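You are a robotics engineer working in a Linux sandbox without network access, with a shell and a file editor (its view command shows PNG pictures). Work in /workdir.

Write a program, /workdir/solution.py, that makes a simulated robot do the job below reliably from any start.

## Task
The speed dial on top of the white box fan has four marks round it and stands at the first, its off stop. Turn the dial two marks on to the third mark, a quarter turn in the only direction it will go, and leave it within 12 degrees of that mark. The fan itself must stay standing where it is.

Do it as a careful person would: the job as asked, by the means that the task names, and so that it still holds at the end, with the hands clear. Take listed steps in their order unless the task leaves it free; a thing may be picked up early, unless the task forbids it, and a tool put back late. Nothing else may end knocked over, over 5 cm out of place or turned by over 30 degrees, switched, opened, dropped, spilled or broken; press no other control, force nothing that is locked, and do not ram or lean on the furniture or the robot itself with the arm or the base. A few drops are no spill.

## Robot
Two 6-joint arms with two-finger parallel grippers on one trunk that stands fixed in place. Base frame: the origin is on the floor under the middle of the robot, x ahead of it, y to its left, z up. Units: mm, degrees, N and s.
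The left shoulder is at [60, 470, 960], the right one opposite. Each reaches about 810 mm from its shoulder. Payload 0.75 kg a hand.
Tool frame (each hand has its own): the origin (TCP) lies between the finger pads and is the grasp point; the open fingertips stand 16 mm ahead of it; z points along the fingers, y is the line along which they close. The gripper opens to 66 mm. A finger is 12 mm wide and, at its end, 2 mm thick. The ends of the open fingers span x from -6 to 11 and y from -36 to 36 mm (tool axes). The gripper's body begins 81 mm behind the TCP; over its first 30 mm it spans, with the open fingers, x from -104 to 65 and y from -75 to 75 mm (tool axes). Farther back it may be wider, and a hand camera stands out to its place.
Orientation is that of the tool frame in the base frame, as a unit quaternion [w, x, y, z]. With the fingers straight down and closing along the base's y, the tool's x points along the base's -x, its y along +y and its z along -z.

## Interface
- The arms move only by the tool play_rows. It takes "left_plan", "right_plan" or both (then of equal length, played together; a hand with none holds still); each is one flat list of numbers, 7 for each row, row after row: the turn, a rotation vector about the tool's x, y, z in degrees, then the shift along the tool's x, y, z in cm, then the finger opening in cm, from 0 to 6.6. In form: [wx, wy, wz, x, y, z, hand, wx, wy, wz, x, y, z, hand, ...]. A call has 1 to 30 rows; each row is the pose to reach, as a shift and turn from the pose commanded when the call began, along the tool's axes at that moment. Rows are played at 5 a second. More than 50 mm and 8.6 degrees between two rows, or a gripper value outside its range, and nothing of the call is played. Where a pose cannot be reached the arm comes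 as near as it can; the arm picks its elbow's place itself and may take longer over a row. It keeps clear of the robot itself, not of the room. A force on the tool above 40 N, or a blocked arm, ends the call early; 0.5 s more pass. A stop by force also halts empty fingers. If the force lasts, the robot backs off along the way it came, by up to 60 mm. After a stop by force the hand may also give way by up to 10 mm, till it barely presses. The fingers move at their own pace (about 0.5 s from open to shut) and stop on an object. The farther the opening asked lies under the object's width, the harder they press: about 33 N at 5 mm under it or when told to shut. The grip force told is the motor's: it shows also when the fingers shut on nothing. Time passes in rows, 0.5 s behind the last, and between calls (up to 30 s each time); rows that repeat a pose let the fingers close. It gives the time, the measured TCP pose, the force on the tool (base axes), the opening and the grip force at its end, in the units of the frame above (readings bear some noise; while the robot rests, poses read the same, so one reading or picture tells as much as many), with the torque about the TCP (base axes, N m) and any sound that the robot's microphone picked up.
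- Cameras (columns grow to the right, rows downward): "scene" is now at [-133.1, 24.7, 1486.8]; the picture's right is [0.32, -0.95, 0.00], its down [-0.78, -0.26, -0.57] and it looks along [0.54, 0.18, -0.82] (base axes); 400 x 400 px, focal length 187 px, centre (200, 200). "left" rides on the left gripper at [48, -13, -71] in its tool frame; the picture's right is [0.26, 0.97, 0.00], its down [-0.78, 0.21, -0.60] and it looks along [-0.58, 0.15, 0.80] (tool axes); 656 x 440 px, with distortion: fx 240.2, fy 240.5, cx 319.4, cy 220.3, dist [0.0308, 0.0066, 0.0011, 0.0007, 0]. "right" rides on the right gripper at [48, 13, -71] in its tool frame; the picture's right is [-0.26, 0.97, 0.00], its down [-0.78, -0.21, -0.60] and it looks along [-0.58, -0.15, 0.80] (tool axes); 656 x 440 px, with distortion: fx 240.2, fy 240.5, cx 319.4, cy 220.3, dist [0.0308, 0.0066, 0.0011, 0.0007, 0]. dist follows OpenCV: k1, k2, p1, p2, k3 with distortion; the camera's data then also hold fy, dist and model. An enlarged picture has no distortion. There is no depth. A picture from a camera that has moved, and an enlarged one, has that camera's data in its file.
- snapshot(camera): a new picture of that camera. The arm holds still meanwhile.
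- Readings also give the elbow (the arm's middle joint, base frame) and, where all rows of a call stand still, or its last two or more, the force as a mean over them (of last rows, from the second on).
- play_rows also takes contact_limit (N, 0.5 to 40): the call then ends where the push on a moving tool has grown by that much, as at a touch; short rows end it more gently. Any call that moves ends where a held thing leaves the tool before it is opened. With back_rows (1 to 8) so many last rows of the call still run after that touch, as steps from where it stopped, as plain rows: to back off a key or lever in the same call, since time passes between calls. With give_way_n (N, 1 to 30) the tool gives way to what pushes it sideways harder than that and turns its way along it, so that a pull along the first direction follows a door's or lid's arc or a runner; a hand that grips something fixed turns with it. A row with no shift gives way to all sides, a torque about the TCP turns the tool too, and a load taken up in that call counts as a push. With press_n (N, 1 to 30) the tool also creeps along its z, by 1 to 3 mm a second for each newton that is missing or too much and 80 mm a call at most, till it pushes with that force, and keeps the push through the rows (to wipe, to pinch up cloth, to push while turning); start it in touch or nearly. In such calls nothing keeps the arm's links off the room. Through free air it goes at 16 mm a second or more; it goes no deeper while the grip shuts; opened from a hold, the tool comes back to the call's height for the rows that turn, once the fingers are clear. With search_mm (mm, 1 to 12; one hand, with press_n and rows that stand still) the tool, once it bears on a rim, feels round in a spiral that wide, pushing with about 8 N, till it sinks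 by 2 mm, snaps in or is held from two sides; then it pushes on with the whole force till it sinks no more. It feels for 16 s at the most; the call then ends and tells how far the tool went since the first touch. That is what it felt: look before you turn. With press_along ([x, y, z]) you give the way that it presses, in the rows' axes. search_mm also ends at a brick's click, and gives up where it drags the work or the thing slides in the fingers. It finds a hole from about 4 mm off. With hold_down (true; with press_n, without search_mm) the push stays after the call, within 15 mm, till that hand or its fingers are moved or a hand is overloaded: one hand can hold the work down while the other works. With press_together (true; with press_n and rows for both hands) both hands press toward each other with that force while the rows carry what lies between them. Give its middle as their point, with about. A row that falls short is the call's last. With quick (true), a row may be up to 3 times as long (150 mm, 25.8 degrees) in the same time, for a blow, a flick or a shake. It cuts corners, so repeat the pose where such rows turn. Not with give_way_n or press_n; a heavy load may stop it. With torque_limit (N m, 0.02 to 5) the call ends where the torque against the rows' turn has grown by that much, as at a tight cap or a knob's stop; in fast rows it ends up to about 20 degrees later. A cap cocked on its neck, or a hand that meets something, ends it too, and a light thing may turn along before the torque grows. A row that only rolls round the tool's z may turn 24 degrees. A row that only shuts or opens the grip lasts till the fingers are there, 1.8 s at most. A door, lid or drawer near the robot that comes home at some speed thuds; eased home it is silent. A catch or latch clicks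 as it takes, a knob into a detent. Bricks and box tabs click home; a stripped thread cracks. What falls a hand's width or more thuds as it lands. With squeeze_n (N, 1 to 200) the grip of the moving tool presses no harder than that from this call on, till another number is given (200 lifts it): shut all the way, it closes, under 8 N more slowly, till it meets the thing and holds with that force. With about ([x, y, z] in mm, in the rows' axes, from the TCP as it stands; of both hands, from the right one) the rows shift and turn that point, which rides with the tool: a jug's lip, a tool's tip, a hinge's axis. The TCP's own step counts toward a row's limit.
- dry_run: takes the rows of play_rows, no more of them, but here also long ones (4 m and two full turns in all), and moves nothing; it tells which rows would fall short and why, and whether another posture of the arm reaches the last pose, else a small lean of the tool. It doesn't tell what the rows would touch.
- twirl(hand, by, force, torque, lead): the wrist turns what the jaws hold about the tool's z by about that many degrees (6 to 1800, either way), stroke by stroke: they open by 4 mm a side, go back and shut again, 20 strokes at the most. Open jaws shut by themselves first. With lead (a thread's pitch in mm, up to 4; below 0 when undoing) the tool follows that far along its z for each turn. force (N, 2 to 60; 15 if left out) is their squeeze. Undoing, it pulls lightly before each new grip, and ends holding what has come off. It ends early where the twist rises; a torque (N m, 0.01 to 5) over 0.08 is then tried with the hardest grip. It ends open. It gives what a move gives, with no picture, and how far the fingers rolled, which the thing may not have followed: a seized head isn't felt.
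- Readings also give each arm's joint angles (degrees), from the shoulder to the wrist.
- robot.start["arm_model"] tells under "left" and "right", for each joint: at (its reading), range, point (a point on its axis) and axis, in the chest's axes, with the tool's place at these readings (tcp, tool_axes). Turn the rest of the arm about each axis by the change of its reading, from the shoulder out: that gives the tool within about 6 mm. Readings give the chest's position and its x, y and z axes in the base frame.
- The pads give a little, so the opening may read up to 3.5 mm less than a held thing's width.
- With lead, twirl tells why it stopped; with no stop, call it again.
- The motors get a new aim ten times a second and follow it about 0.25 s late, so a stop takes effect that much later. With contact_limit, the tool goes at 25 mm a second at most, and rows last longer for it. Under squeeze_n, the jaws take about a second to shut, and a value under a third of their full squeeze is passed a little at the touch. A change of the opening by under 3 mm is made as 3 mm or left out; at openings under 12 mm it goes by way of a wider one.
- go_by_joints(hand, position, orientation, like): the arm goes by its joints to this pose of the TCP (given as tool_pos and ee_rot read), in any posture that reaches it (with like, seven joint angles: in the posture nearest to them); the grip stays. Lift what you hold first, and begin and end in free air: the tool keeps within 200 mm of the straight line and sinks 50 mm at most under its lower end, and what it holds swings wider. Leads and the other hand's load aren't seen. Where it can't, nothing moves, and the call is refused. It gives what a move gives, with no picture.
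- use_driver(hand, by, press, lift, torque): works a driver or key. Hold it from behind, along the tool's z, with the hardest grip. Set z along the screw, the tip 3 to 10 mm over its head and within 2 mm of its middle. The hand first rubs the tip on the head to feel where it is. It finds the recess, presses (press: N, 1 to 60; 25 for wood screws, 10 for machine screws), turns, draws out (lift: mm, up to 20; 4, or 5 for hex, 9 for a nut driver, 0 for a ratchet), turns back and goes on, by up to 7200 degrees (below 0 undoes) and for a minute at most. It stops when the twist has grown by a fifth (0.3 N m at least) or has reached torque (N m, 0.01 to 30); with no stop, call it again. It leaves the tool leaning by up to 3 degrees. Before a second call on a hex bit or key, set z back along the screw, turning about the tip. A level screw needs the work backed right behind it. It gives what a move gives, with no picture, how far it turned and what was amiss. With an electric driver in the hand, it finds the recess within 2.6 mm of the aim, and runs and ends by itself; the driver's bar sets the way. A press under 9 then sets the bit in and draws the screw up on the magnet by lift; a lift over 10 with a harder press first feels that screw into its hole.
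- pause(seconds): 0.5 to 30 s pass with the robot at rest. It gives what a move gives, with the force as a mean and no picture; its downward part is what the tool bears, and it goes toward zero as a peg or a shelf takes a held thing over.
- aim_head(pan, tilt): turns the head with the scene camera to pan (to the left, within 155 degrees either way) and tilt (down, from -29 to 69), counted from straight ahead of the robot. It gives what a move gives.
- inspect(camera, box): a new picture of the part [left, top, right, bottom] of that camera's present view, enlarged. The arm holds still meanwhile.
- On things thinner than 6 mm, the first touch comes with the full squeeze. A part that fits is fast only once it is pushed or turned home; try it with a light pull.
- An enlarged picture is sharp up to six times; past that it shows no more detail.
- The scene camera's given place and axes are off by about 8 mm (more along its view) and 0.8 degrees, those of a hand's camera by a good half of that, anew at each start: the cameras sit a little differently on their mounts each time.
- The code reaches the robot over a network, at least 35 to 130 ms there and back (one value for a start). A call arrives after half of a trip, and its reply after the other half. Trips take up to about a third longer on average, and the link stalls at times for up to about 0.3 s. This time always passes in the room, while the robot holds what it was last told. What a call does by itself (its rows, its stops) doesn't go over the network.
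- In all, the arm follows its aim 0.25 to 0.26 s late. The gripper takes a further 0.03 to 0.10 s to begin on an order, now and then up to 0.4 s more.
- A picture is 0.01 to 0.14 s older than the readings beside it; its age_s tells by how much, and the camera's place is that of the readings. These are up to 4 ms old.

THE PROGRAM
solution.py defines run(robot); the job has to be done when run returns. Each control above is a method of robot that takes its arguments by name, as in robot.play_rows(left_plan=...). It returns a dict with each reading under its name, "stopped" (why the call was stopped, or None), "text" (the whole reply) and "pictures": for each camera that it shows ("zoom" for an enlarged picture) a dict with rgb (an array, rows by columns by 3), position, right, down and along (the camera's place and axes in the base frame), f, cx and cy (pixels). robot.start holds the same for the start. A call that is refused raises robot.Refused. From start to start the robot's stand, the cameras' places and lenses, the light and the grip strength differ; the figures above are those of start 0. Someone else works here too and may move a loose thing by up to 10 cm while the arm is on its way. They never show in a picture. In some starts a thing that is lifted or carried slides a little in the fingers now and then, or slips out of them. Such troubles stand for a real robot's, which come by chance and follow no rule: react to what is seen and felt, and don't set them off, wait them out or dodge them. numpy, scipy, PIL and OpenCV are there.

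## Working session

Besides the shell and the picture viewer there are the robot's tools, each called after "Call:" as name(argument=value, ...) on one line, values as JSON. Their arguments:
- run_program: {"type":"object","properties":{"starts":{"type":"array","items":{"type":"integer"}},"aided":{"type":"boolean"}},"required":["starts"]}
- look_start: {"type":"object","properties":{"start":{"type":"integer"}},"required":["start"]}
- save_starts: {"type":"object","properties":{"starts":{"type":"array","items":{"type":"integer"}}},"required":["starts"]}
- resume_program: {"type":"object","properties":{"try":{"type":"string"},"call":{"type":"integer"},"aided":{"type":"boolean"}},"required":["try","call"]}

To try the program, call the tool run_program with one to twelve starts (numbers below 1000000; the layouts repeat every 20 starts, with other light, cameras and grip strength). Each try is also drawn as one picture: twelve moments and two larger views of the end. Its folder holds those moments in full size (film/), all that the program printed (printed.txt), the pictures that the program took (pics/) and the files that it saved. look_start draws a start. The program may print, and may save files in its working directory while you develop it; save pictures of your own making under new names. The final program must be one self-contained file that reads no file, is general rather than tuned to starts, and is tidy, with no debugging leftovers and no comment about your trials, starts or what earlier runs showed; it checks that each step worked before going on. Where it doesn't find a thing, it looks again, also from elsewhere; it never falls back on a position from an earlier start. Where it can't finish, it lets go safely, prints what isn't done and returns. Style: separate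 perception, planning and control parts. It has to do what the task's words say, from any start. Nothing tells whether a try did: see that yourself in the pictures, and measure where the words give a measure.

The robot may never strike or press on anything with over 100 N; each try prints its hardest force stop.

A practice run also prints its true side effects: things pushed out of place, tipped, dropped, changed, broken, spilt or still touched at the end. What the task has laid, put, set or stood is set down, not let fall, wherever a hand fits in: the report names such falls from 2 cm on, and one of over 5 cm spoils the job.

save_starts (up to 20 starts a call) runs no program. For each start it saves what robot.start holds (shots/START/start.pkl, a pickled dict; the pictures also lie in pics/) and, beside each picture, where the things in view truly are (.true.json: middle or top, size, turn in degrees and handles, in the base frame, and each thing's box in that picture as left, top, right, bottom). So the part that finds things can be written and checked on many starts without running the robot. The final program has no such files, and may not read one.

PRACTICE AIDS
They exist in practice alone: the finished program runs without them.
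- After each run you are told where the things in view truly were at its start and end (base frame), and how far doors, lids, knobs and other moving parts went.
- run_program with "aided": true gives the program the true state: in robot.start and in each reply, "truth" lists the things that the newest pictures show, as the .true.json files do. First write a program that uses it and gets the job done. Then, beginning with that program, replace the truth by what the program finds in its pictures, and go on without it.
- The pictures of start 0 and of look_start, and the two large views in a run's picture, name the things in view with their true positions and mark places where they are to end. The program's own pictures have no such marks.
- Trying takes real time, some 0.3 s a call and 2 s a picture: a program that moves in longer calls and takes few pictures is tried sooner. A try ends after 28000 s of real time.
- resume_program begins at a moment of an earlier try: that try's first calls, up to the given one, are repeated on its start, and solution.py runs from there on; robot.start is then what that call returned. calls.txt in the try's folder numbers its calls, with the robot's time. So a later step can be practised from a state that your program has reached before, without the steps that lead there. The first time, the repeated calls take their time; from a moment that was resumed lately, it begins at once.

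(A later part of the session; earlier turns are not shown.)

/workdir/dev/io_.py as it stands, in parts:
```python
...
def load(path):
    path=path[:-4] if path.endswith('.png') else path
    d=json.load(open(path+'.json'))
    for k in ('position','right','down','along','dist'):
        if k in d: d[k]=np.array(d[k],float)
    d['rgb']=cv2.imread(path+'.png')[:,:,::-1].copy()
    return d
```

View /workdir/dev/m0.png

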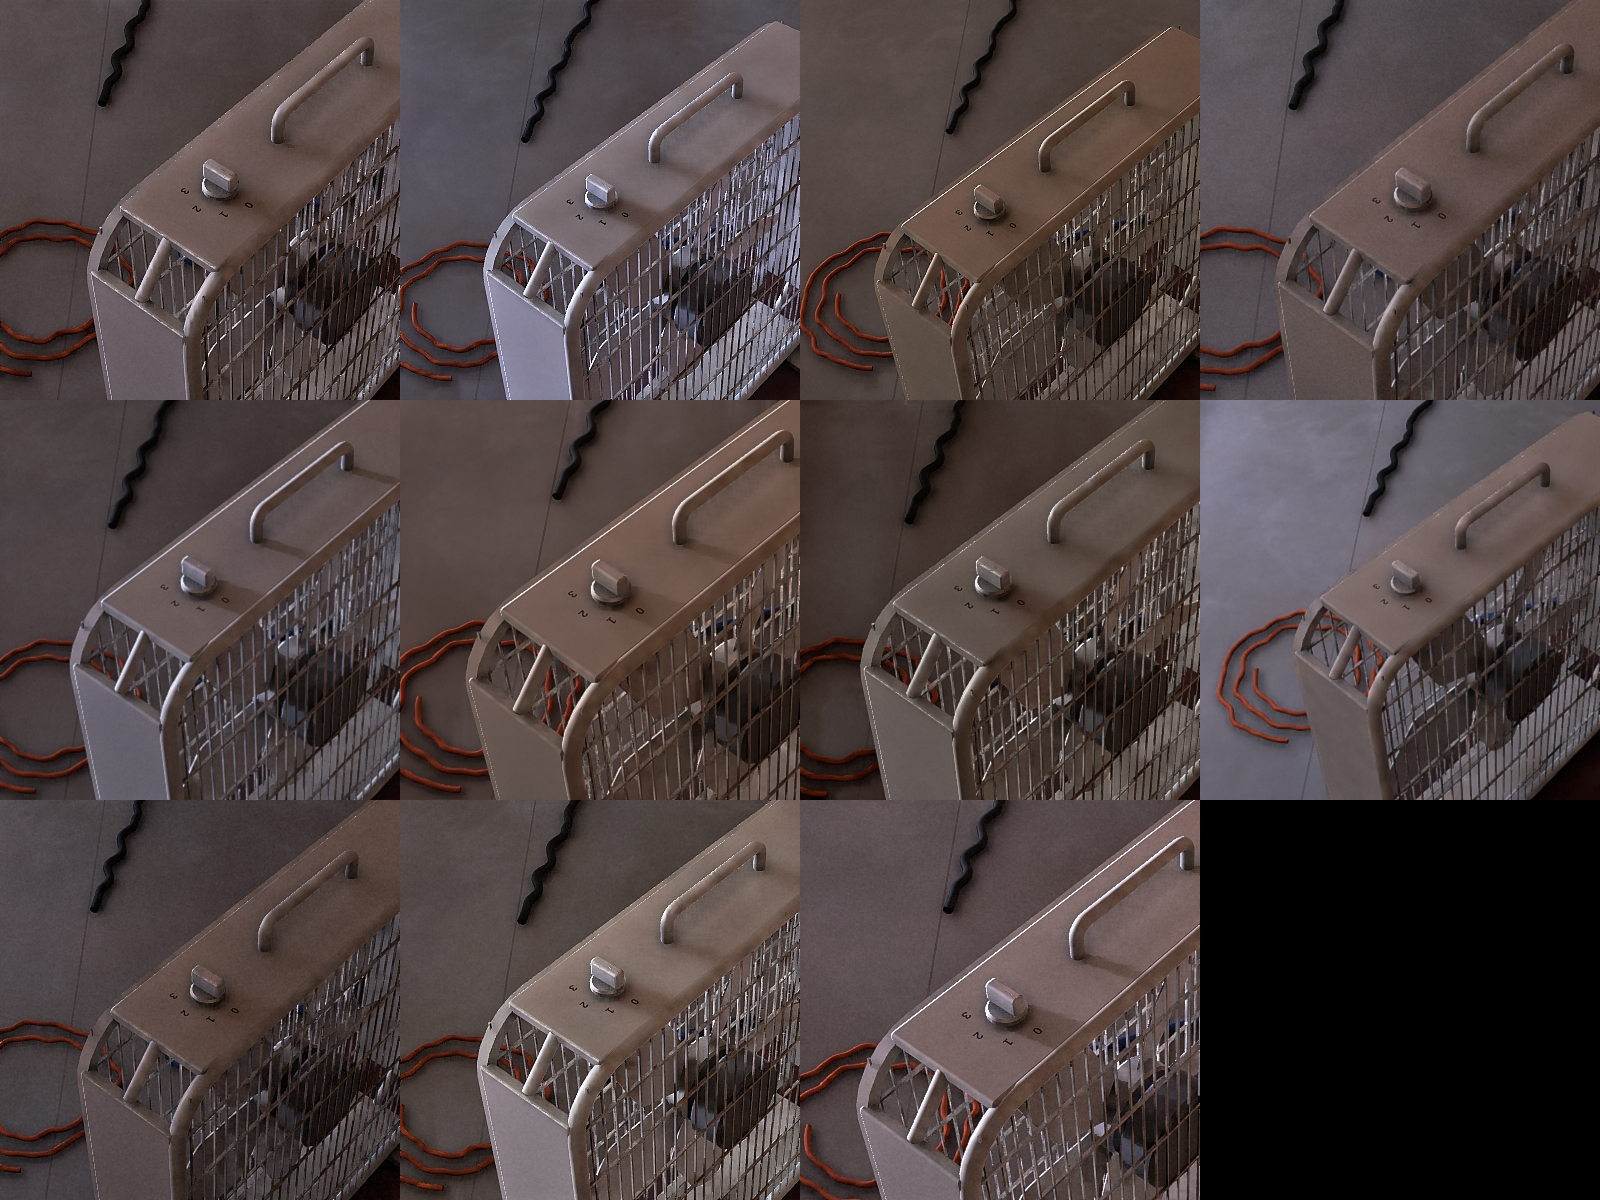

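View /workdir/dev/m1.png

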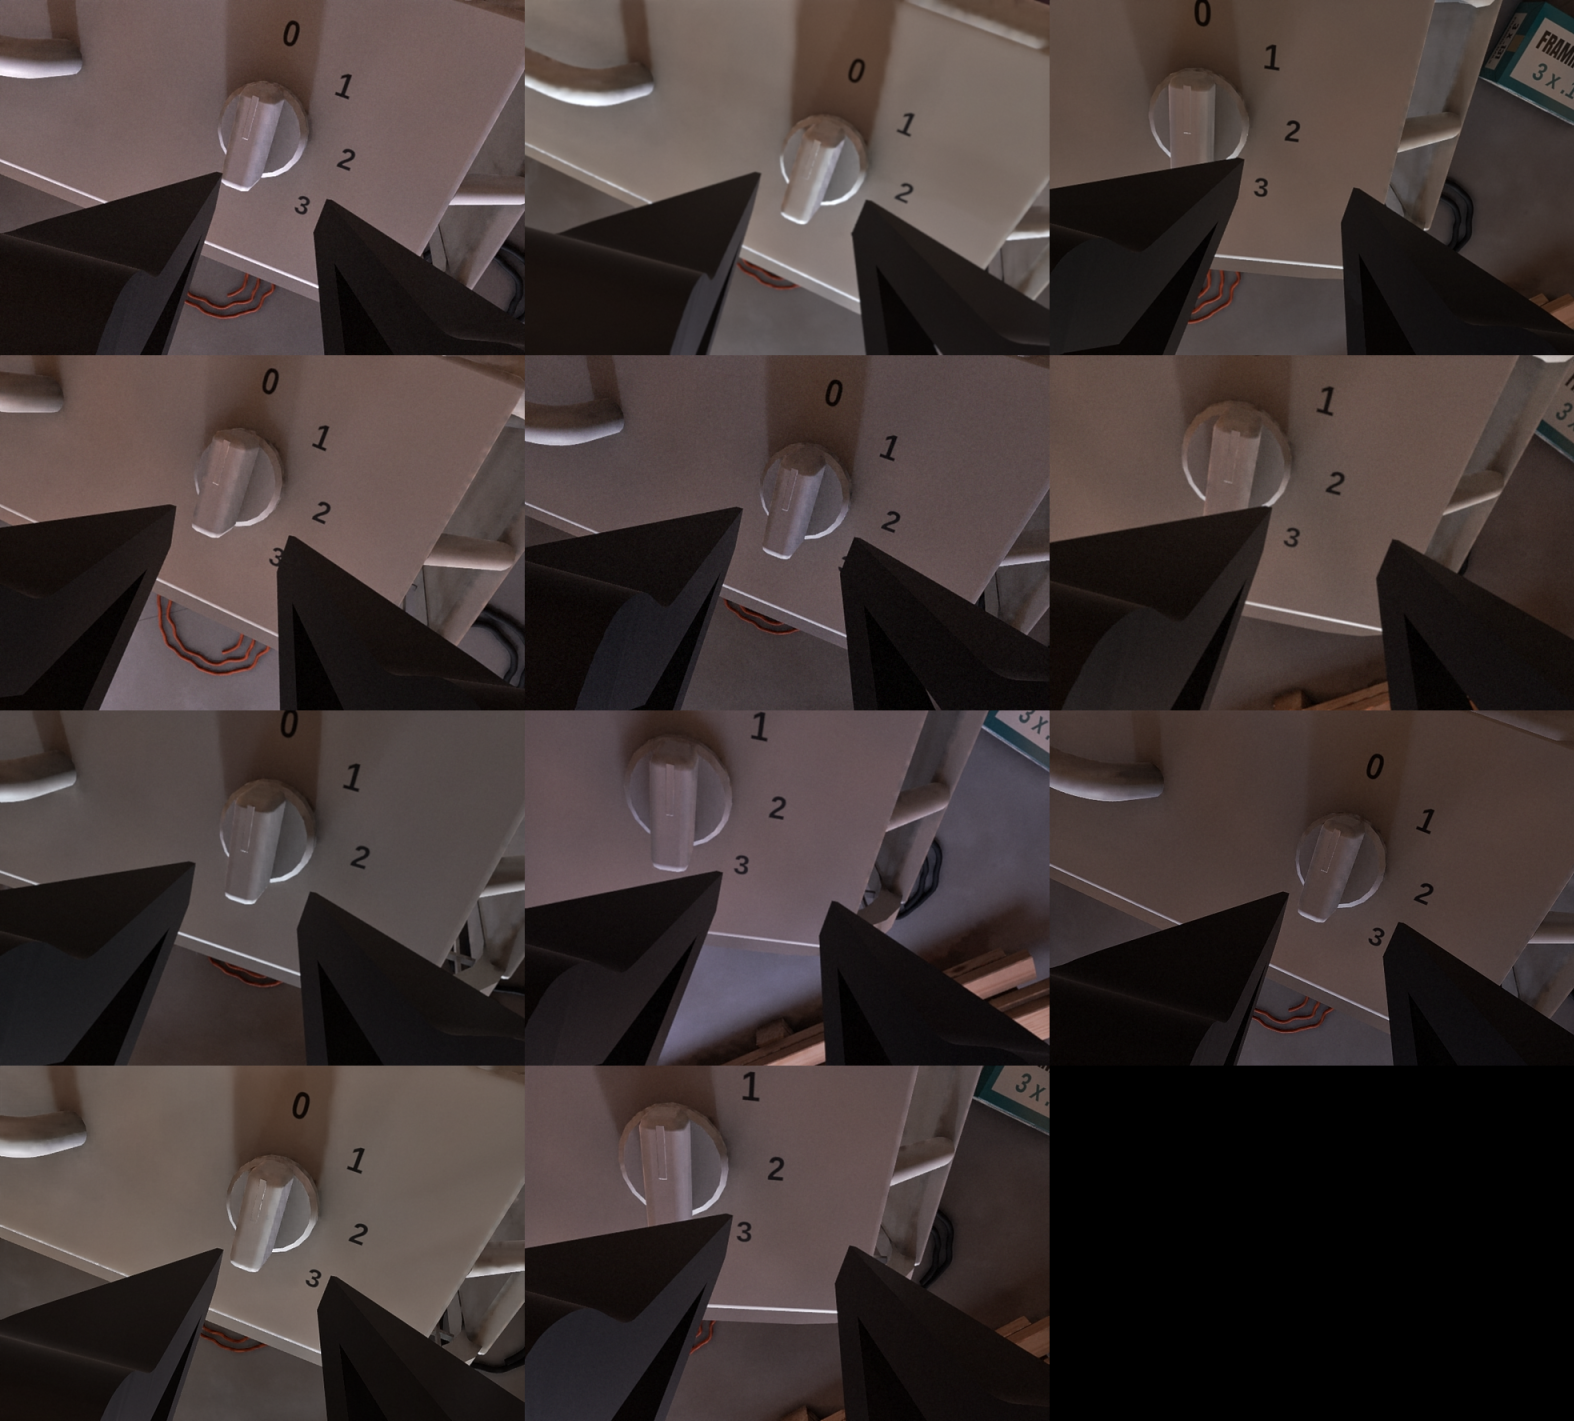

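View /workdir/dev/m2.png

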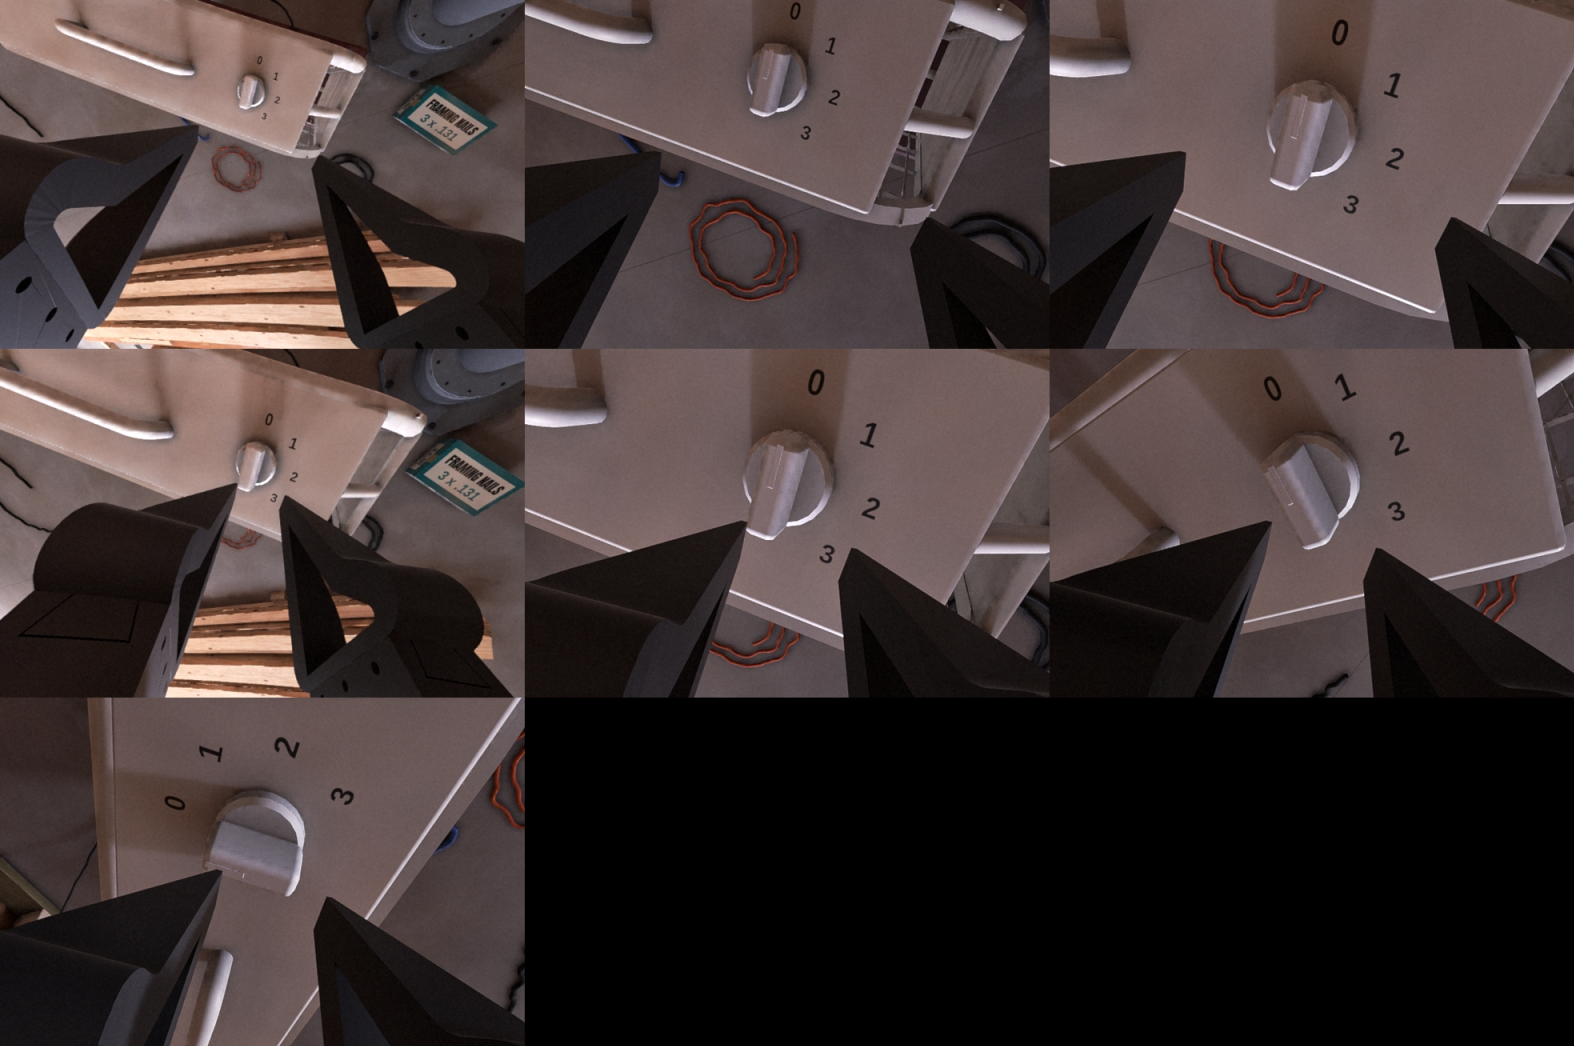

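```bash
cd /workdir; cat > dev/calib1.py <<'E'
import pickle,cv2,numpy as np,sys
from scipy.spatial.transform import Rotation as Rot
from scipy.optimize import least_squares
S=[1,2,3,4,5,6,8,9,10,11,12]
L={s:pickle.load(open(f'runs/003_start{s}/log.pkl','rb')) for s in S}
def cam(p): 
    R=np.column_stack([p['right'],p['down'],p['along']]); return np.array(p['position']),Rot.from_matrix(R).as_matrix()
def proj(p,P):
    o,R=cam(p);q=(P-o)@R;return q[...,:2]/q[...,2:]*p['f']+[p['cx'],p['cy']]-0.5
def top(p,o,A,half,step,h=0):
    g=np.arange(-half,half+step/2,step);X,Y=np.meshgrid(g,-g)
    uv=proj(p,o+np.dstack([X,Y,X*0+h])@A.T).astype(np.float32)
    return cv2.remap(p['rgb'].astype(np.float32).mean(2),uv[...,0],uv[...,1],cv2.INTER_CUBIC,borderValue=0),X,Y
M0=np.array([[32*np.sin(a),32*np.cos(a),0] for a in np.radians([0,45,90,135])])
A0=Rot.from_euler('z',140,degrees=True).as_matrix()
obs=[]
for s in S:
  for e in L[s]:
    if 'zoom' not in e['tag']: continue
    p=e['pic'];o=e['D'].astype(float);step=0.25
    g,X,Y=top(p,o,A0,75,step)
    g=cv2.GaussianBlur(g,(0,0),1.0)
    bg=cv2.morphologyEx(g,cv2.MORPH_CLOSE,cv2.getStructuringElement(cv2.MORPH_ELLIPSE,(17,17)))
    d=1-g/np.maximum(bg,10)
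    n,lab,st,c=cv2.connectedComponentsWithStats((cv2.GaussianBlur(d,(0,0),2)>0.17).astype(np.uint8))
    pts=[]
    for i in range(1,n):
        if 14<st[i,2]<34 and 24<st[i,3]<44:
            m=cv2.dilate((lab==i).astype(np.uint8),np.ones((5,5)))>0
            if bg[cv2.dilate(m.astype(np.uint8),np.ones((9,9)))>0].min()<0.6*np.median(bg[m]): continue
            w=np.clip(d-0.08,0,1)*m; pts.append([(w*X).sum()/w.sum(),(w*Y).sum()/w.sum(),0])
    pts=np.array(pts);best=None
    for q in pts:
        D=np.linalg.norm((M0-M0[1]+q)[:,None]-pts[None],axis=2)
        if D.min(1).max()<7 and (best is None or D.min(1).max()<best[0]): best=(D.min(1).max(),pts[D.argmin(1)])
    if best is None: continue
    obs.append(dict(s=s,tag=e['tag'],pic=p,D=o,uv=proj(p,o+best[1]@A0.T),state=e['state']))
print(len(obs))
def fit(ob,M,tilt=True):
    def res(x):
        A=Rot.from_rotvec(x[3:]).as_matrix()@A0
        r=(proj(ob['pic'],ob['D']+x[:3]+M@A.T)-ob['uv']).ravel()
        return np.r_[r,x[3:5]*(0.01 if tilt else 10)]
    r=least_squares(res,np.zeros(6));return r.x,r.fun
hand=[o for o in obs if o['tag']!='scenezoom']
def model(x):
    M=M0.copy();M[1,:2]+=x[:2];M[2,:2]+=x[2:];return M
r=least_squares(lambda x:np.concatenate([fit(o,model(x))[1] for o in hand]),np.zeros(4),diff_step=1e-3,x_scale=1,max_nfev=8)
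M=model(r.x);print(M,np.sqrt((r.fun**2).mean()))
for o in obs:
    x,f=fit(o,M,o['tag']!='scenezoom');o['o']=o['D']+x[:3];o['A']=Rot.from_rotvec(x[3:]).as_matrix()@A0
    c=cam(o['pic'])[0]
    if o['tag'] in('scenezoom','zoom130_50_6.6','zoom45_-40_2.6'): print(o['s'],o['tag'],x[:3].round(1),np.degrees(x[3:]).round(1),np.abs(f).max().round(2),'range ratio',(np.linalg.norm(o['o']-c)/np.linalg.norm(o['D']-c)).round(3))
near=[o for o in hand if '45_' in o['tag']]
ims=[]
for h in (0,2,4,6,8,20,22,24):
    acc=0;cnt=0
    for o in near:
        g,X,Y=top(o['pic'],o['o'],o['A'],44 if h==0 else 22,0.1,h)
        if h==0:
            bg=cv2.morphologyEx(cv2.GaussianBlur(g,(0,0),2),cv2.MORPH_CLOSE,cv2.getStructuringElement(cv2.MORPH_ELLIPSE,(41,41)));v=g/np.maximum(bg,5)
        else:
            lg=np.log(cv2.GaussianBlur(g,(0,0),1.5)+5);v=np.minimum(np.hypot(*np.gradient(lg)),0.03)
        acc=acc+v;cnt+=1
    if h==0: np.save('dev/avg0.npy',acc/cnt);cv2.imwrite('dev/m0.png',np.clip(acc/cnt*240,0,255))
    else:
        im=cv2.cvtColor(np.clip(acc/cnt*12000,0,255).astype(np.uint8),cv2.COLOR_GRAY2BGR);cv2.circle(im,(220,220),160,(0,0,255),1);cv2.drawMarker(im,(220,220),(0,255,0));cv2.putText(im,str(h),(5,20),0,0.7,(0,255,255));ims.append(im)
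ims.append(ims[0]*0)
cv2.imwrite('dev/m1.png',np.vstack([np.hstack(ims[:4]),np.hstack(ims[4:])]))
pickle.dump(obs,open('dev/obs.pkl','wb'))
E
python3 dev/calib1.py
```

```text
36
[[  0.          32.           0.        ]
 [ 22.46046151  22.02814511   0.        ]
 [ 31.82429008  -0.42433672   0.        ]
 [ 22.627417   -22.627417     0.        ]] 0.02385362771460327
1 scenezoom [ 18.  -17.   -4.3] [-0.7 -0.1  0.1] 0.13 range ratio 1.017
1 zoom45_-40_2.6 [10.4 -7.4 -6.8] [ 1.4 -2.8  0.5] 0.02 range ratio 1.087
2 scenezoom [ 17.5   1.1 -21.8] [0.5 0.2 0.1] 0.09 range ratio 1.029
2 zoom130_50_6.6 [ -3.2  12.3 -14.9] [ 1.5  2.7 -0.7] 0.05 range ratio 1.057
2 zoom45_-40_2.6 [ 8.3  8.3 -8.2] [ 0.8  2.6 -0.7] 0.04 range ratio 1.059
3 scenezoom [ 17.5  13.7 -30.3] [ 0.4 -0.   0.7] 0.08 range ratio 1.038
4 scenezoom [ 25.4 -10.7 -25.8] [-0.2  0.3 -0.2] 0.06 range ratio 1.039
5 scenezoom [ 39.    3.2 -19. ] [ 0.  -0.3  1. ] 0.05 range ratio 1.043
6 scenezoom [18.6 -5.8 -9.9] [ 0.3 -0.2 -0.2] 0.05 range ratio 1.021
8 scenezoom [ 36.2  10.1 -19.2] [ 0.3 -0.3  0.7] 0.06 range ratio 1.042
9 scenezoom [26.9 -2.2 -3.8] [ 0.5 -0.  -0.9] 0.09 range ratio 1.023
10 scenezoom [ 16.   -9.7 -12.6] [ 0.1  0.  -0.2] 0.04 range ratio 1.022
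10 zoom130_50_6.6 [  1.9  12.3 -10.4] [ 3.5 -0.8 -0.3] 0.02 range ratio 1.044
10 zoom45_-40_2.6 [10.5  5.2 -4.2] [ 3.4 -2.1 -0.3] 0.09 range ratio 1.047
11 scenezoom [25.8 -6.7 -8.4] [-0.  -0.6  0.3] 0.1 range ratio 1.025
11 zoom45_-40_2.6 [ 8.2 -6.6  1.8] [-1.7 -1.   1. ] 0.02 range ratio 1.033
12 scenezoom [  9.3  -3.1 -23. ] [-0.6  0.1  1.1] 0.11 range ratio 1.024[ WARN:0@15.133] global loadsave.cpp:1063 imwrite_ Unsupported depth image for selected encoder is fallbacked to CV_8U.
```

View /workdir/dev/m1.png

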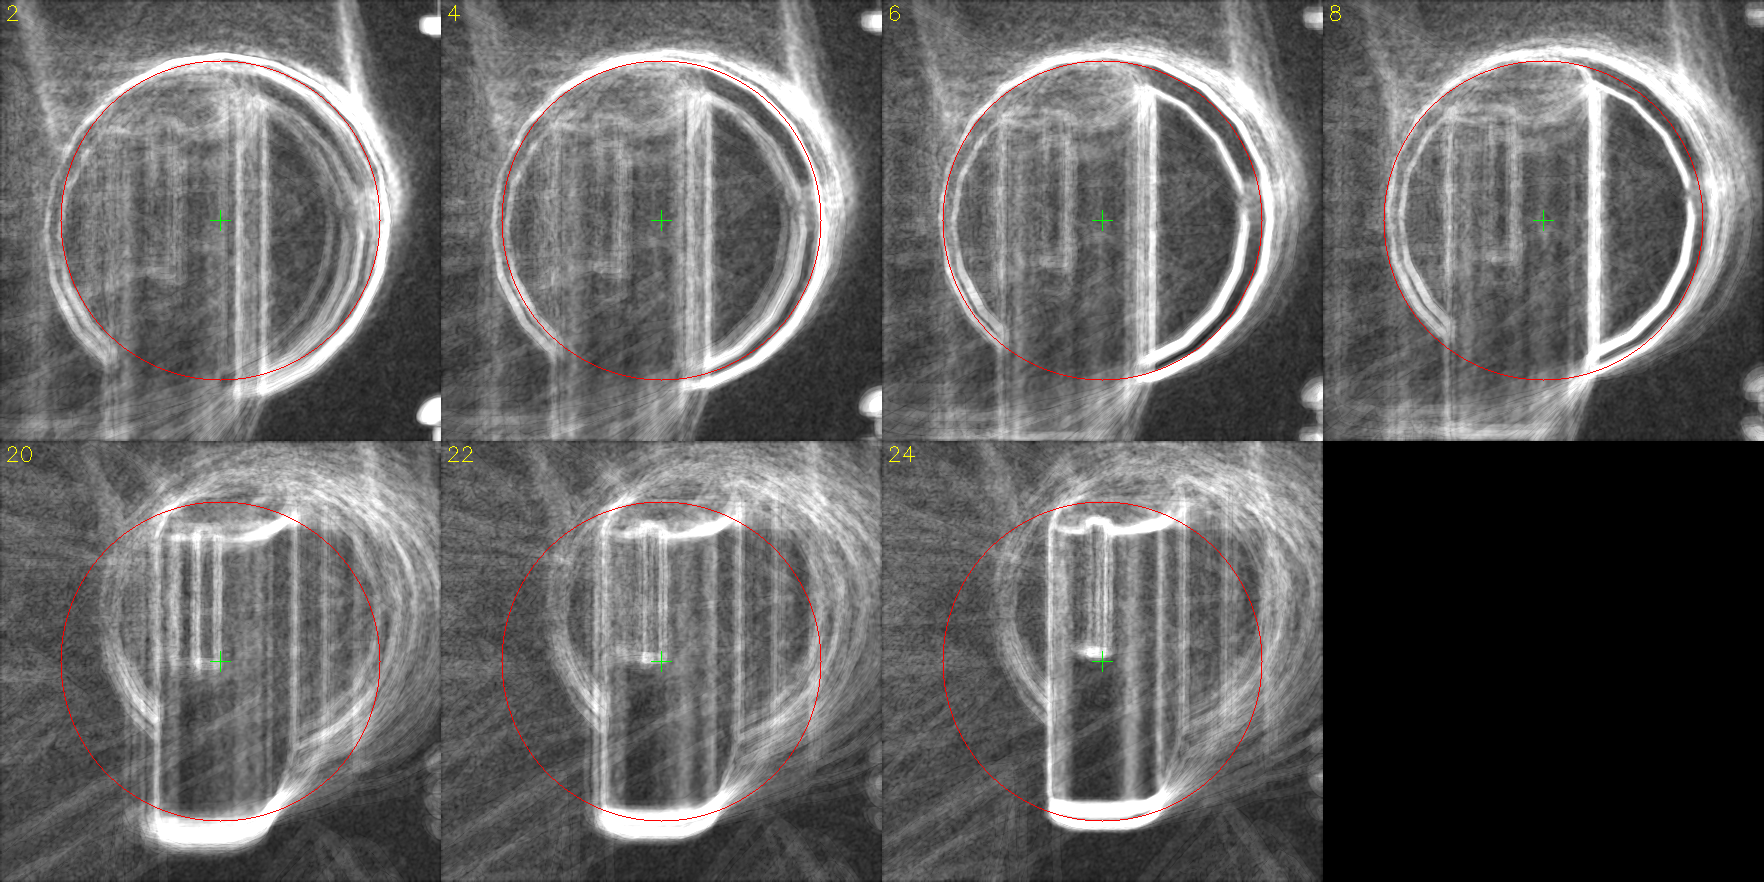

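```bash
cd /workdir; cat > dev/calib2.py <<'E'
exec(open('dev/calib1.py').read().split('obs=[]')[0])
obs=pickle.load(open('dev/obs.pkl','rb'))
k=1/1.029
for o in obs:
    c=cam(o['pic'])[0];o['o']=c+(o['o']-c)*k
near=[o for o in obs if '45_' in o['tag']]
print([(o['s'],o['tag']) for o in near])
def avg(h,half=20):
    acc=[]
    for o in near:
        g,X,Y=top(o['pic'],o['o'],o['A'],half,0.1,h)
        lg=np.log(cv2.GaussianBlur(g,(0,0),1.5)+5);acc.append(np.minimum(np.hypot(*np.gradient(lg)),0.03))
    return np.mean(acc,0),X,Y
from scipy.ndimage import map_coordinates as mc
from scipy.optimize import minimize
for h in (6,6.5,7,7.5,8,8.5):
    a,X,Y=avg(h);t=np.radians(np.r_[30:150:2,-100:-60:2])
    f=lambda x:-mc(a,[200-10*(x[1]+x[2]*np.cos(t)),200+10*(x[0]+x[2]*np.sin(t))],order=1).mean()
    r=minimize(f,[0.3,0,14.2],method='Nelder-Mead');print(h,r.x.round(2),round(r.fun,4))
for h in (23,24,24.5,25,25.5,26,27):
    a,X,Y=avg(h);pr=a[100:180,170:230].mean(0);print(h,pr.std().round(5),[(round((i-30)/10,1),round(pr[i],4)) for i in range(1,59) if pr[i]>pr[i-1] and pr[i]>pr[i+1]])
acc=[]
for o in near:
    g,X,Y=top(o['pic'],o['o'],o['A'],44,0.1,0)
    bg=cv2.morphologyEx(cv2.GaussianBlur(g,(0,0),2),cv2.MORPH_CLOSE,cv2.getStructuringElement(cv2.MORPH_ELLIPSE,(41,41)));acc.append(1-g/np.maximum(bg,5))
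a=np.median(acc,0);np.save('dev/avg0.npy',a)
rows=[]
for ang in np.radians([0,45,90,135]):
    cx,cy=31*np.sin(ang),31*np.cos(ang)
    m=(abs(X-cx)<5)&(abs(Y-cy)<6)&(a>0.35);bx=[X[m].min(),X[m].max(),Y[m].min(),Y[m].max()];print(np.round(bx,2),'centre',round((bx[0]+bx[1])/2,2),round((bx[2]+bx[3])/2,2),a[m].max())
    gx,gy=np.meshgrid((np.arange(12)-5.5)*0.5+(bx[0]+bx[1])/2,-(np.arange(15)-7)*0.5+(bx[2]+bx[3])/2)
    v=mc(cv2.blur(a,(3,3)),[440-10*gy,440+10*gx],order=1);rows.append([''.join('#' if x>0.36 else '.' for x in r) for r in v])
for r in zip(*rows): print(' '.join(r))
E
python3 dev/calib2.py
cat > dev/fing.py <<'E'
exec(open('dev/calib1.py').read().split('obs=[]')[0])
ims=[]
for s in S:
  for e in L[s]:
    if e['tag']=='zoom45_50_6.6': ims.append(cv2.convertScaleAbs(e['pic']['rgb'][120:436],alpha=1.8))
ims.append(ims[0]*0)
cv2.imwrite('dev/m0.png',np.vstack([np.hstack(ims[i:i+3]) for i in range(0,12,3)])[:,:,::-1])
E
python3 dev/fing.py
```

```text
[(1, 'zoom45_50_6.6'), (1, 'zoom45_50_2.6'), (1, 'zoom45_5_2.6'), (1, 'zoom45_-40_2.6'), (2, 'zoom45_50_6.6'), (2, 'zoom45_5_2.6'), (2, 'zoom45_-40_2.6'), (3, 'zoom45_5_2.6'), (4, 'zoom45_50_6.6'), (4, 'zoom45_5_2.6'), (5, 'zoom45_50_6.6'), (5, 'zoom45_5_2.6'), (6, 'zoom45_5_2.6'), (9, 'zoom45_5_2.6'), (10, 'zoom45_50_6.6'), (10, 'zoom45_50_2.6'), (10, 'zoom45_5_2.6'), (10, 'zoom45_-40_2.6'), (11, 'zoom45_50_6.6'), (11, 'zoom45_50_2.6'), (11, 'zoom45_5_2.6'), (11, 'zoom45_-40_2.6'), (12, 'zoom45_5_2.6')]
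6 [-0.31 -0.25 14.03] -0.0226
6.5 [-1.200e-01  1.000e-02  1.399e+01] -0.0238
7 [ 1.000e-02 -1.000e-02  1.402e+01] -0.0245
7.5 [ 0.17  0.   14.05] -0.0243
8 [ 0.33  0.23 14.02] -0.0232
8.5 [ 0.44  0.45 13.97] -0.0215
23 0.00219 [(-2.5, np.float32(0.0082)), (-2.0, np.float32(0.0086)), (-1.3, np.float32(0.0127)), (-0.6, np.float32(0.0144)), (0.2, np.float32(0.0157)), (0.7, np.float32(0.0143)), (2.6, np.float32(0.0129))]
24 0.0032 [(-1.9, np.float32(0.0086)), (-1.4, np.float32(0.0106)), (-1.0, np.float32(0.0105)), (-0.6, np.float32(0.01)), (0.1, np.float32(0.0157)), (0.5, np.float32(0.0201))]
24.5 0.00402 [(-1.2, np.float32(0.0112)), (0.6, np.float32(0.0214))]
25 0.00474 [(-2.9, np.float32(0.0173)), (-1.1, np.float32(0.0114)), (0.8, np.float32(0.021)), (1.2, np.float32(0.022))]
25.5 0.00474 [(-2.8, np.float32(0.0158)), (-2.5, np.float32(0.0164)), (-0.9, np.float32(0.0124)), (-0.6, np.float32(0.0113)), (0.9, np.float32(0.0213)), (1.3, np.float32(0.0221))]
26 0.00408 [(-2.6, np.float32(0.0164)), (-0.7, np.float32(0.0119)), (0.4, np.float32(0.0075)), (1.4, np.float32(0.0207))]
27 0.00231 [(-2.7, np.float32(0.0154)), (-2.1, np.float32(0.0141)), (-0.6, np.float32(0.0124)), (-0.1, np.float32(0.011)), (0.4, np.float32(0.009)), (1.3, np.float32(0.0143)), (1.7, np.float32(0.0179)), (2.2, np.float32(0.0156)), (2.8, np.float32(0.0113))]
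[-2.3  2.4 27.4 34.7] centre 0.05 31.05 0.91725767
[19.6 24.3 18.2 25.3] centre 21.95 21.75 0.89221793
[28.5 33.2 -3.7  3.3] centre 30.85 -0.2 0.8601016
[ 19.2  24.  -25.5 -18.3] centre 21.6 -21.9 0.85121614
....####.... .....##..... .....##..... ....####....
...######... ...#####.... ...######... ...#######..
..###..###.. ..######.... ..########.. ..########..
..##....##.. .##..###.... .###....###. .###....###.
.###....###. .....###.... ........###. ........###.
.###....###. .....###.... ........##.. ........##..
.###....###. .....###.... .......###.. .....####...
.###....###. .....##..... ......###... .....###....
.###....###. .....##..... .....###.... ......####..
.###....###. .....##..... ....###..... ........###.
.###....##.. .....##..... ...###...... ........###.
..##...###.. .....##..... ..###....... .###....###.
..########.. .....###.... .#########.. ..###..####.
...######... .##########. .##########. ..########..
....####.... .##########. .##########. ....####....
```

View /workdir/dev/m0.png

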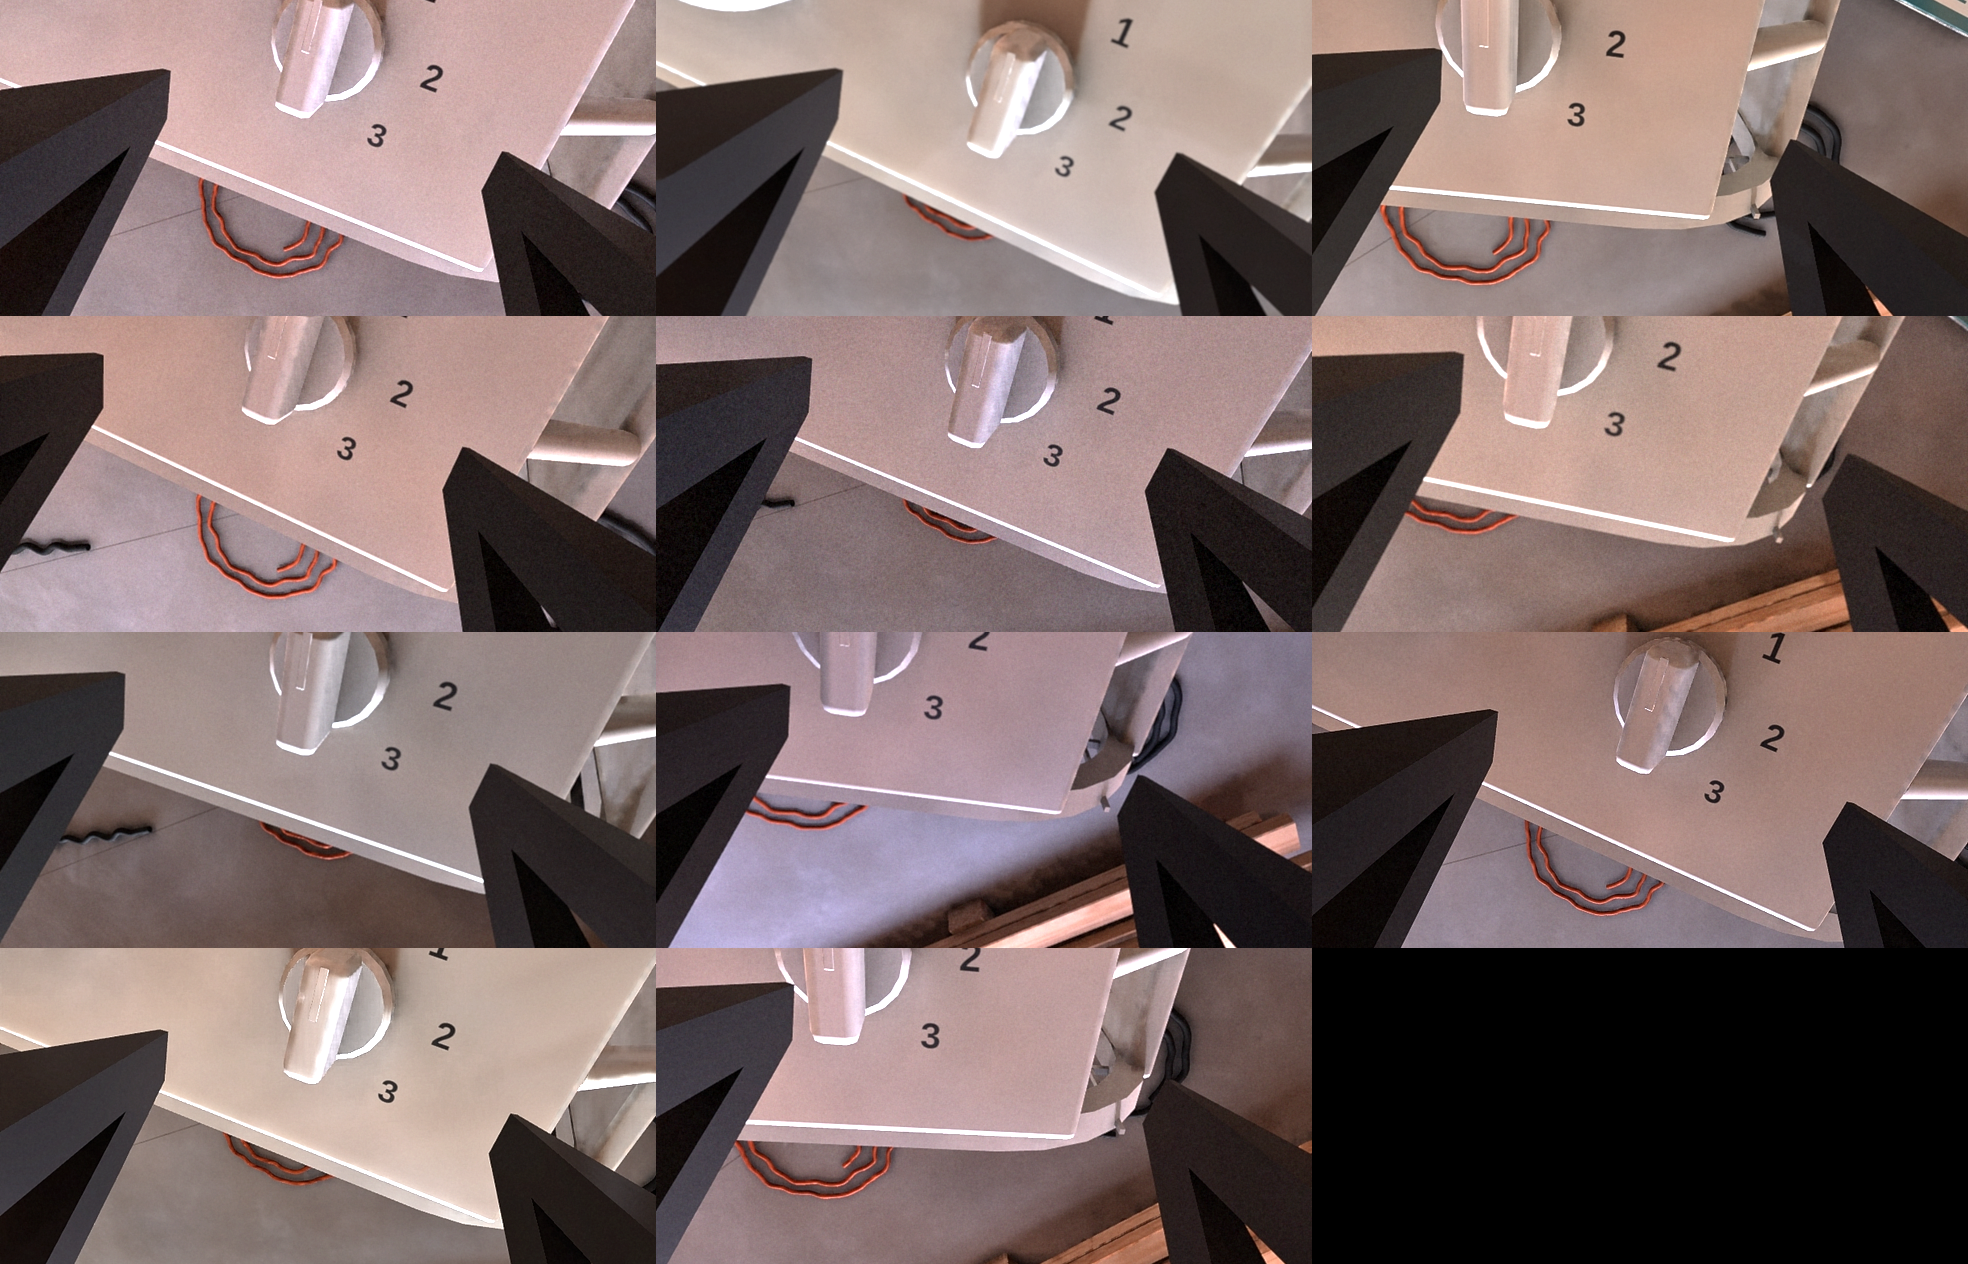

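```bash
cd /workdir; cat > dev/calib3.py <<'E'
exec(open('dev/calib1.py').read().split('obs=[]')[0])
from scipy.ndimage import map_coordinates as mc
from scipy.optimize import minimize
def q2R(q): return Rot.from_quat([q[1],q[2],q[3],q[0]]).as_matrix()
data={}
for s in S:
  for e in L[s]:
    if e['tag'].startswith('zoom45'):
        st=e['state'];R=q2R(st['left_ee_rot']);p=np.array(st['left_tool_pos']);o,A=cam(e['pic'])
        g=np.log(cv2.GaussianBlur(e['pic']['rgb'].astype(np.float32).mean(2),(0,0),1.0)+15)
        data.setdefault(s,[]).append(dict(tag=e['tag'],g=g,pic=e['pic'],R=R,p=p,w=st['left_gripper_width']))
    if s<3 and e['tag']=='zoom45_50_6.6': print((o-p)@R,(R.T@A).round(3).tolist())
def outline(m):
    return np.array([[m[0],m[1],0],[m[2],m[3],16],[m[2],0,16],[m[4],0,16],[m[5],0,0]])
m=np.array([12,8,6,2,-6,-8.])
def segs(d,m,off):
    out=[]
    for sg in(-1,1):
        V=outline(m).copy();V[:,1]=sg*(V[:,1]+d['w']/2)
        out.append(proj(d['pic'],d['p']+(V-off)@d['R'].T))
    return out
def score(d,m,off,gap):
    tot=0
    for sg,uv in zip((-1,1),segs(d,m,off)):
        for a,b,n in zip(uv[:-1],uv[1:],(14,2,12,14)):
            t=(np.arange(n)+.5)/n;P=a+t[:,None]*(b-a);N=np.array([(b-a)[1],-(b-a)[0]]);N/=np.linalg.norm(N)+1e-9;N*=-sg
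            f=lambda Q:mc(d['g'],Q.T[::-1],order=1,mode='nearest')
            tot+=np.clip(f(P+gap*N)-f(P-gap*N),-.7,.7).sum()
    return tot/84
offs={}
for s in S:
    d=data[s][0];G=[np.array([a,b,c]) for a in range(-8,9,2) for b in range(-8,9,2) for c in range(-8,9,2)]
    x=max(G,key=lambda x:score(d,m,x,8)).astype(float)
    offs[s]=x
for it,gap in enumerate((8,5,3,2,1.5,1.5,1.5)):
    for s in S:
        r=minimize(lambda x:-sum(score(d,m,x,gap) for d in data[s]),offs[s],method='Nelder-Mead',options=dict(initial_simplex=offs[s]+np.r_[np.zeros((1,3)),np.eye(3)*0.5],xatol=.02,fatol=1e-3));offs[s]=r.x
    r=minimize(lambda mm:-sum(score(d,mm,offs[s],gap) for s in S for d in data[s][:2]),m,method='Nelder-Mead',options=dict(initial_simplex=m+np.r_[np.zeros((1,6)),np.eye(6)*0.7],xatol=.03,fatol=1e-2));m=r.x
    sh=(m[2]+m[4])/2;m[[0,2,4,5]]-=sh
    for s in S: offs[s]=offs[s]-[sh,0,0]
    print(gap,m.round(2),r.fun/22)
O=np.array([offs[s] for s in S]);print(O.round(1),O.mean(0),O.std(0))
pickle.dump((m,offs),open('dev/fing.pkl','wb'))
ims=[]
for s in S[:6]:
  for d in data[s][:2]:
    im=cv2.convertScaleAbs(d['pic']['rgb'],alpha=1.8)
    for uv in segs(d,m,offs[s]): cv2.polylines(im,[np.round(uv*16).astype(np.int32)],False,(0,255,0),1,cv2.LINE_AA,4)
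    ims.append(im[130:380,60:640])
cv2.imwrite('dev/m0.png',np.vstack([np.hstack(ims[i:i+2]) for i in range(0,8,2)])[:,:,::-1])
# roll axis check
obs=pickle.load(open('dev/obs.pkl','rb'))
for s in S:
    out=[]
    for o in obs:
        if o['s']==s and o['tag'].startswith('zoom45'):
            c=cam(o['pic'])[0];R=q2R(o['state']['left_ee_rot']);P=c+R@offs[s]+(o['o']-c)/1.029+o['A'][:,2]*16
            out.append((o['tag'][7:],(P-o['D']-[0,0,16]).round(1).tolist()))
    print(s,out)
E
python3 dev/calib3.py
```

```text
[ 47.82319374 -13.14359988 -71.93745841] [[0.255, -0.776, -0.577], [0.967, 0.205, 0.151], [0.002, -0.597, 0.802]]
[ 47.73441391 -13.35027569 -71.44435505] [[0.256, -0.776, -0.577], [0.967, 0.204, 0.154], [-0.001, -0.597, 0.802]]
8 [ 9.2   5.36  4.66  1.64 -4.66 -8.3 ] -0.6686847860162909
5 [ 9.03  6.44  5.01  2.32 -5.01 -7.33] -0.6582853577353738
3 [ 8.15  8.83  4.99  1.71 -4.99 -7.5 ] -0.6066021052273837
2 [ 8.05  9.09  5.03  1.57 -5.03 -7.56] -0.5343888889659535
1.5 [ 8.23  8.74  5.07  1.54 -5.07 -7.3 ] -0.48692841963334516
1.5 [ 8.19  8.77  5.08  1.43 -5.08 -7.31] -0.4875020980834961
1.5 [ 8.14  8.84  5.06  1.42 -5.06 -7.28] -0.4867760051380504
[[ 0.6 -1.7 -4.9]
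 [-1.5 -5.1 -2.7]
 [-2.5  4.7 -3.5]
 [-3.4  8.8 -1.9]
 [-5.8 -0.2 -1.6]
 [-9.1 -1.6  5.3]
 [-5.5  4.8  0.1]
 [-3.   4.3  0.2]
 [-2.1 -5.5  3.5]
 [ 0.6 -2.5 -1.4]
 [-7.5  2.   1.2]] [-3.56056613  0.72808546 -0.50845288] [2.98674291 4.33742104 2.8733108 ]
1 [('50_6.6', [3.5, -1.8, 0.2]), ('50_2.6', [3.5, -1.9, 0.1]), ('5_2.6', [4.6, -3.7, 1.0]), ('-40_2.6', [4.6, -6.1, 1.4])]
2 [('50_6.6', [3.2, 10.0, -3.1]), ('5_2.6', [4.8, 7.5, -2.1]), ('-40_2.6', [3.8, 4.8, -1.6])]
3 [('5_2.6', [7.6, 0.3, -1.9])]
4 [('50_6.6', [4.5, 2.6, -2.0]), ('5_2.6', [6.0, 0.8, -1.1])]
5 [('50_6.6', [1.8, 6.5, 0.1]), ('5_2.6', [2.8, 4.4, 0.9])]
6 [('5_2.6', [1.5, 1.5, 0.2])]
8 []
9 [('5_2.6', [1.7, -7.6, 1.6])]
10 [('50_6.6', [4.1, 4.6, -5.0]), ('50_2.6', [3.9, 4.7, -5.1]), ('5_2.6', [6.3, 2.5, -4.1]), ('-40_2.6', [6.5, -0.8, -3.0])]
11 [('50_6.6', [1.9, -1.3, 4.6]), ('50_2.6', [2.0, -1.2, 4.5]), ('5_2.6', [3.7, -3.4, 5.6]), ('-40_2.6', [3.2, -5.9, 6.2])]
12 [('5_2.6', [6.5, -4.2, 1.8])]
```

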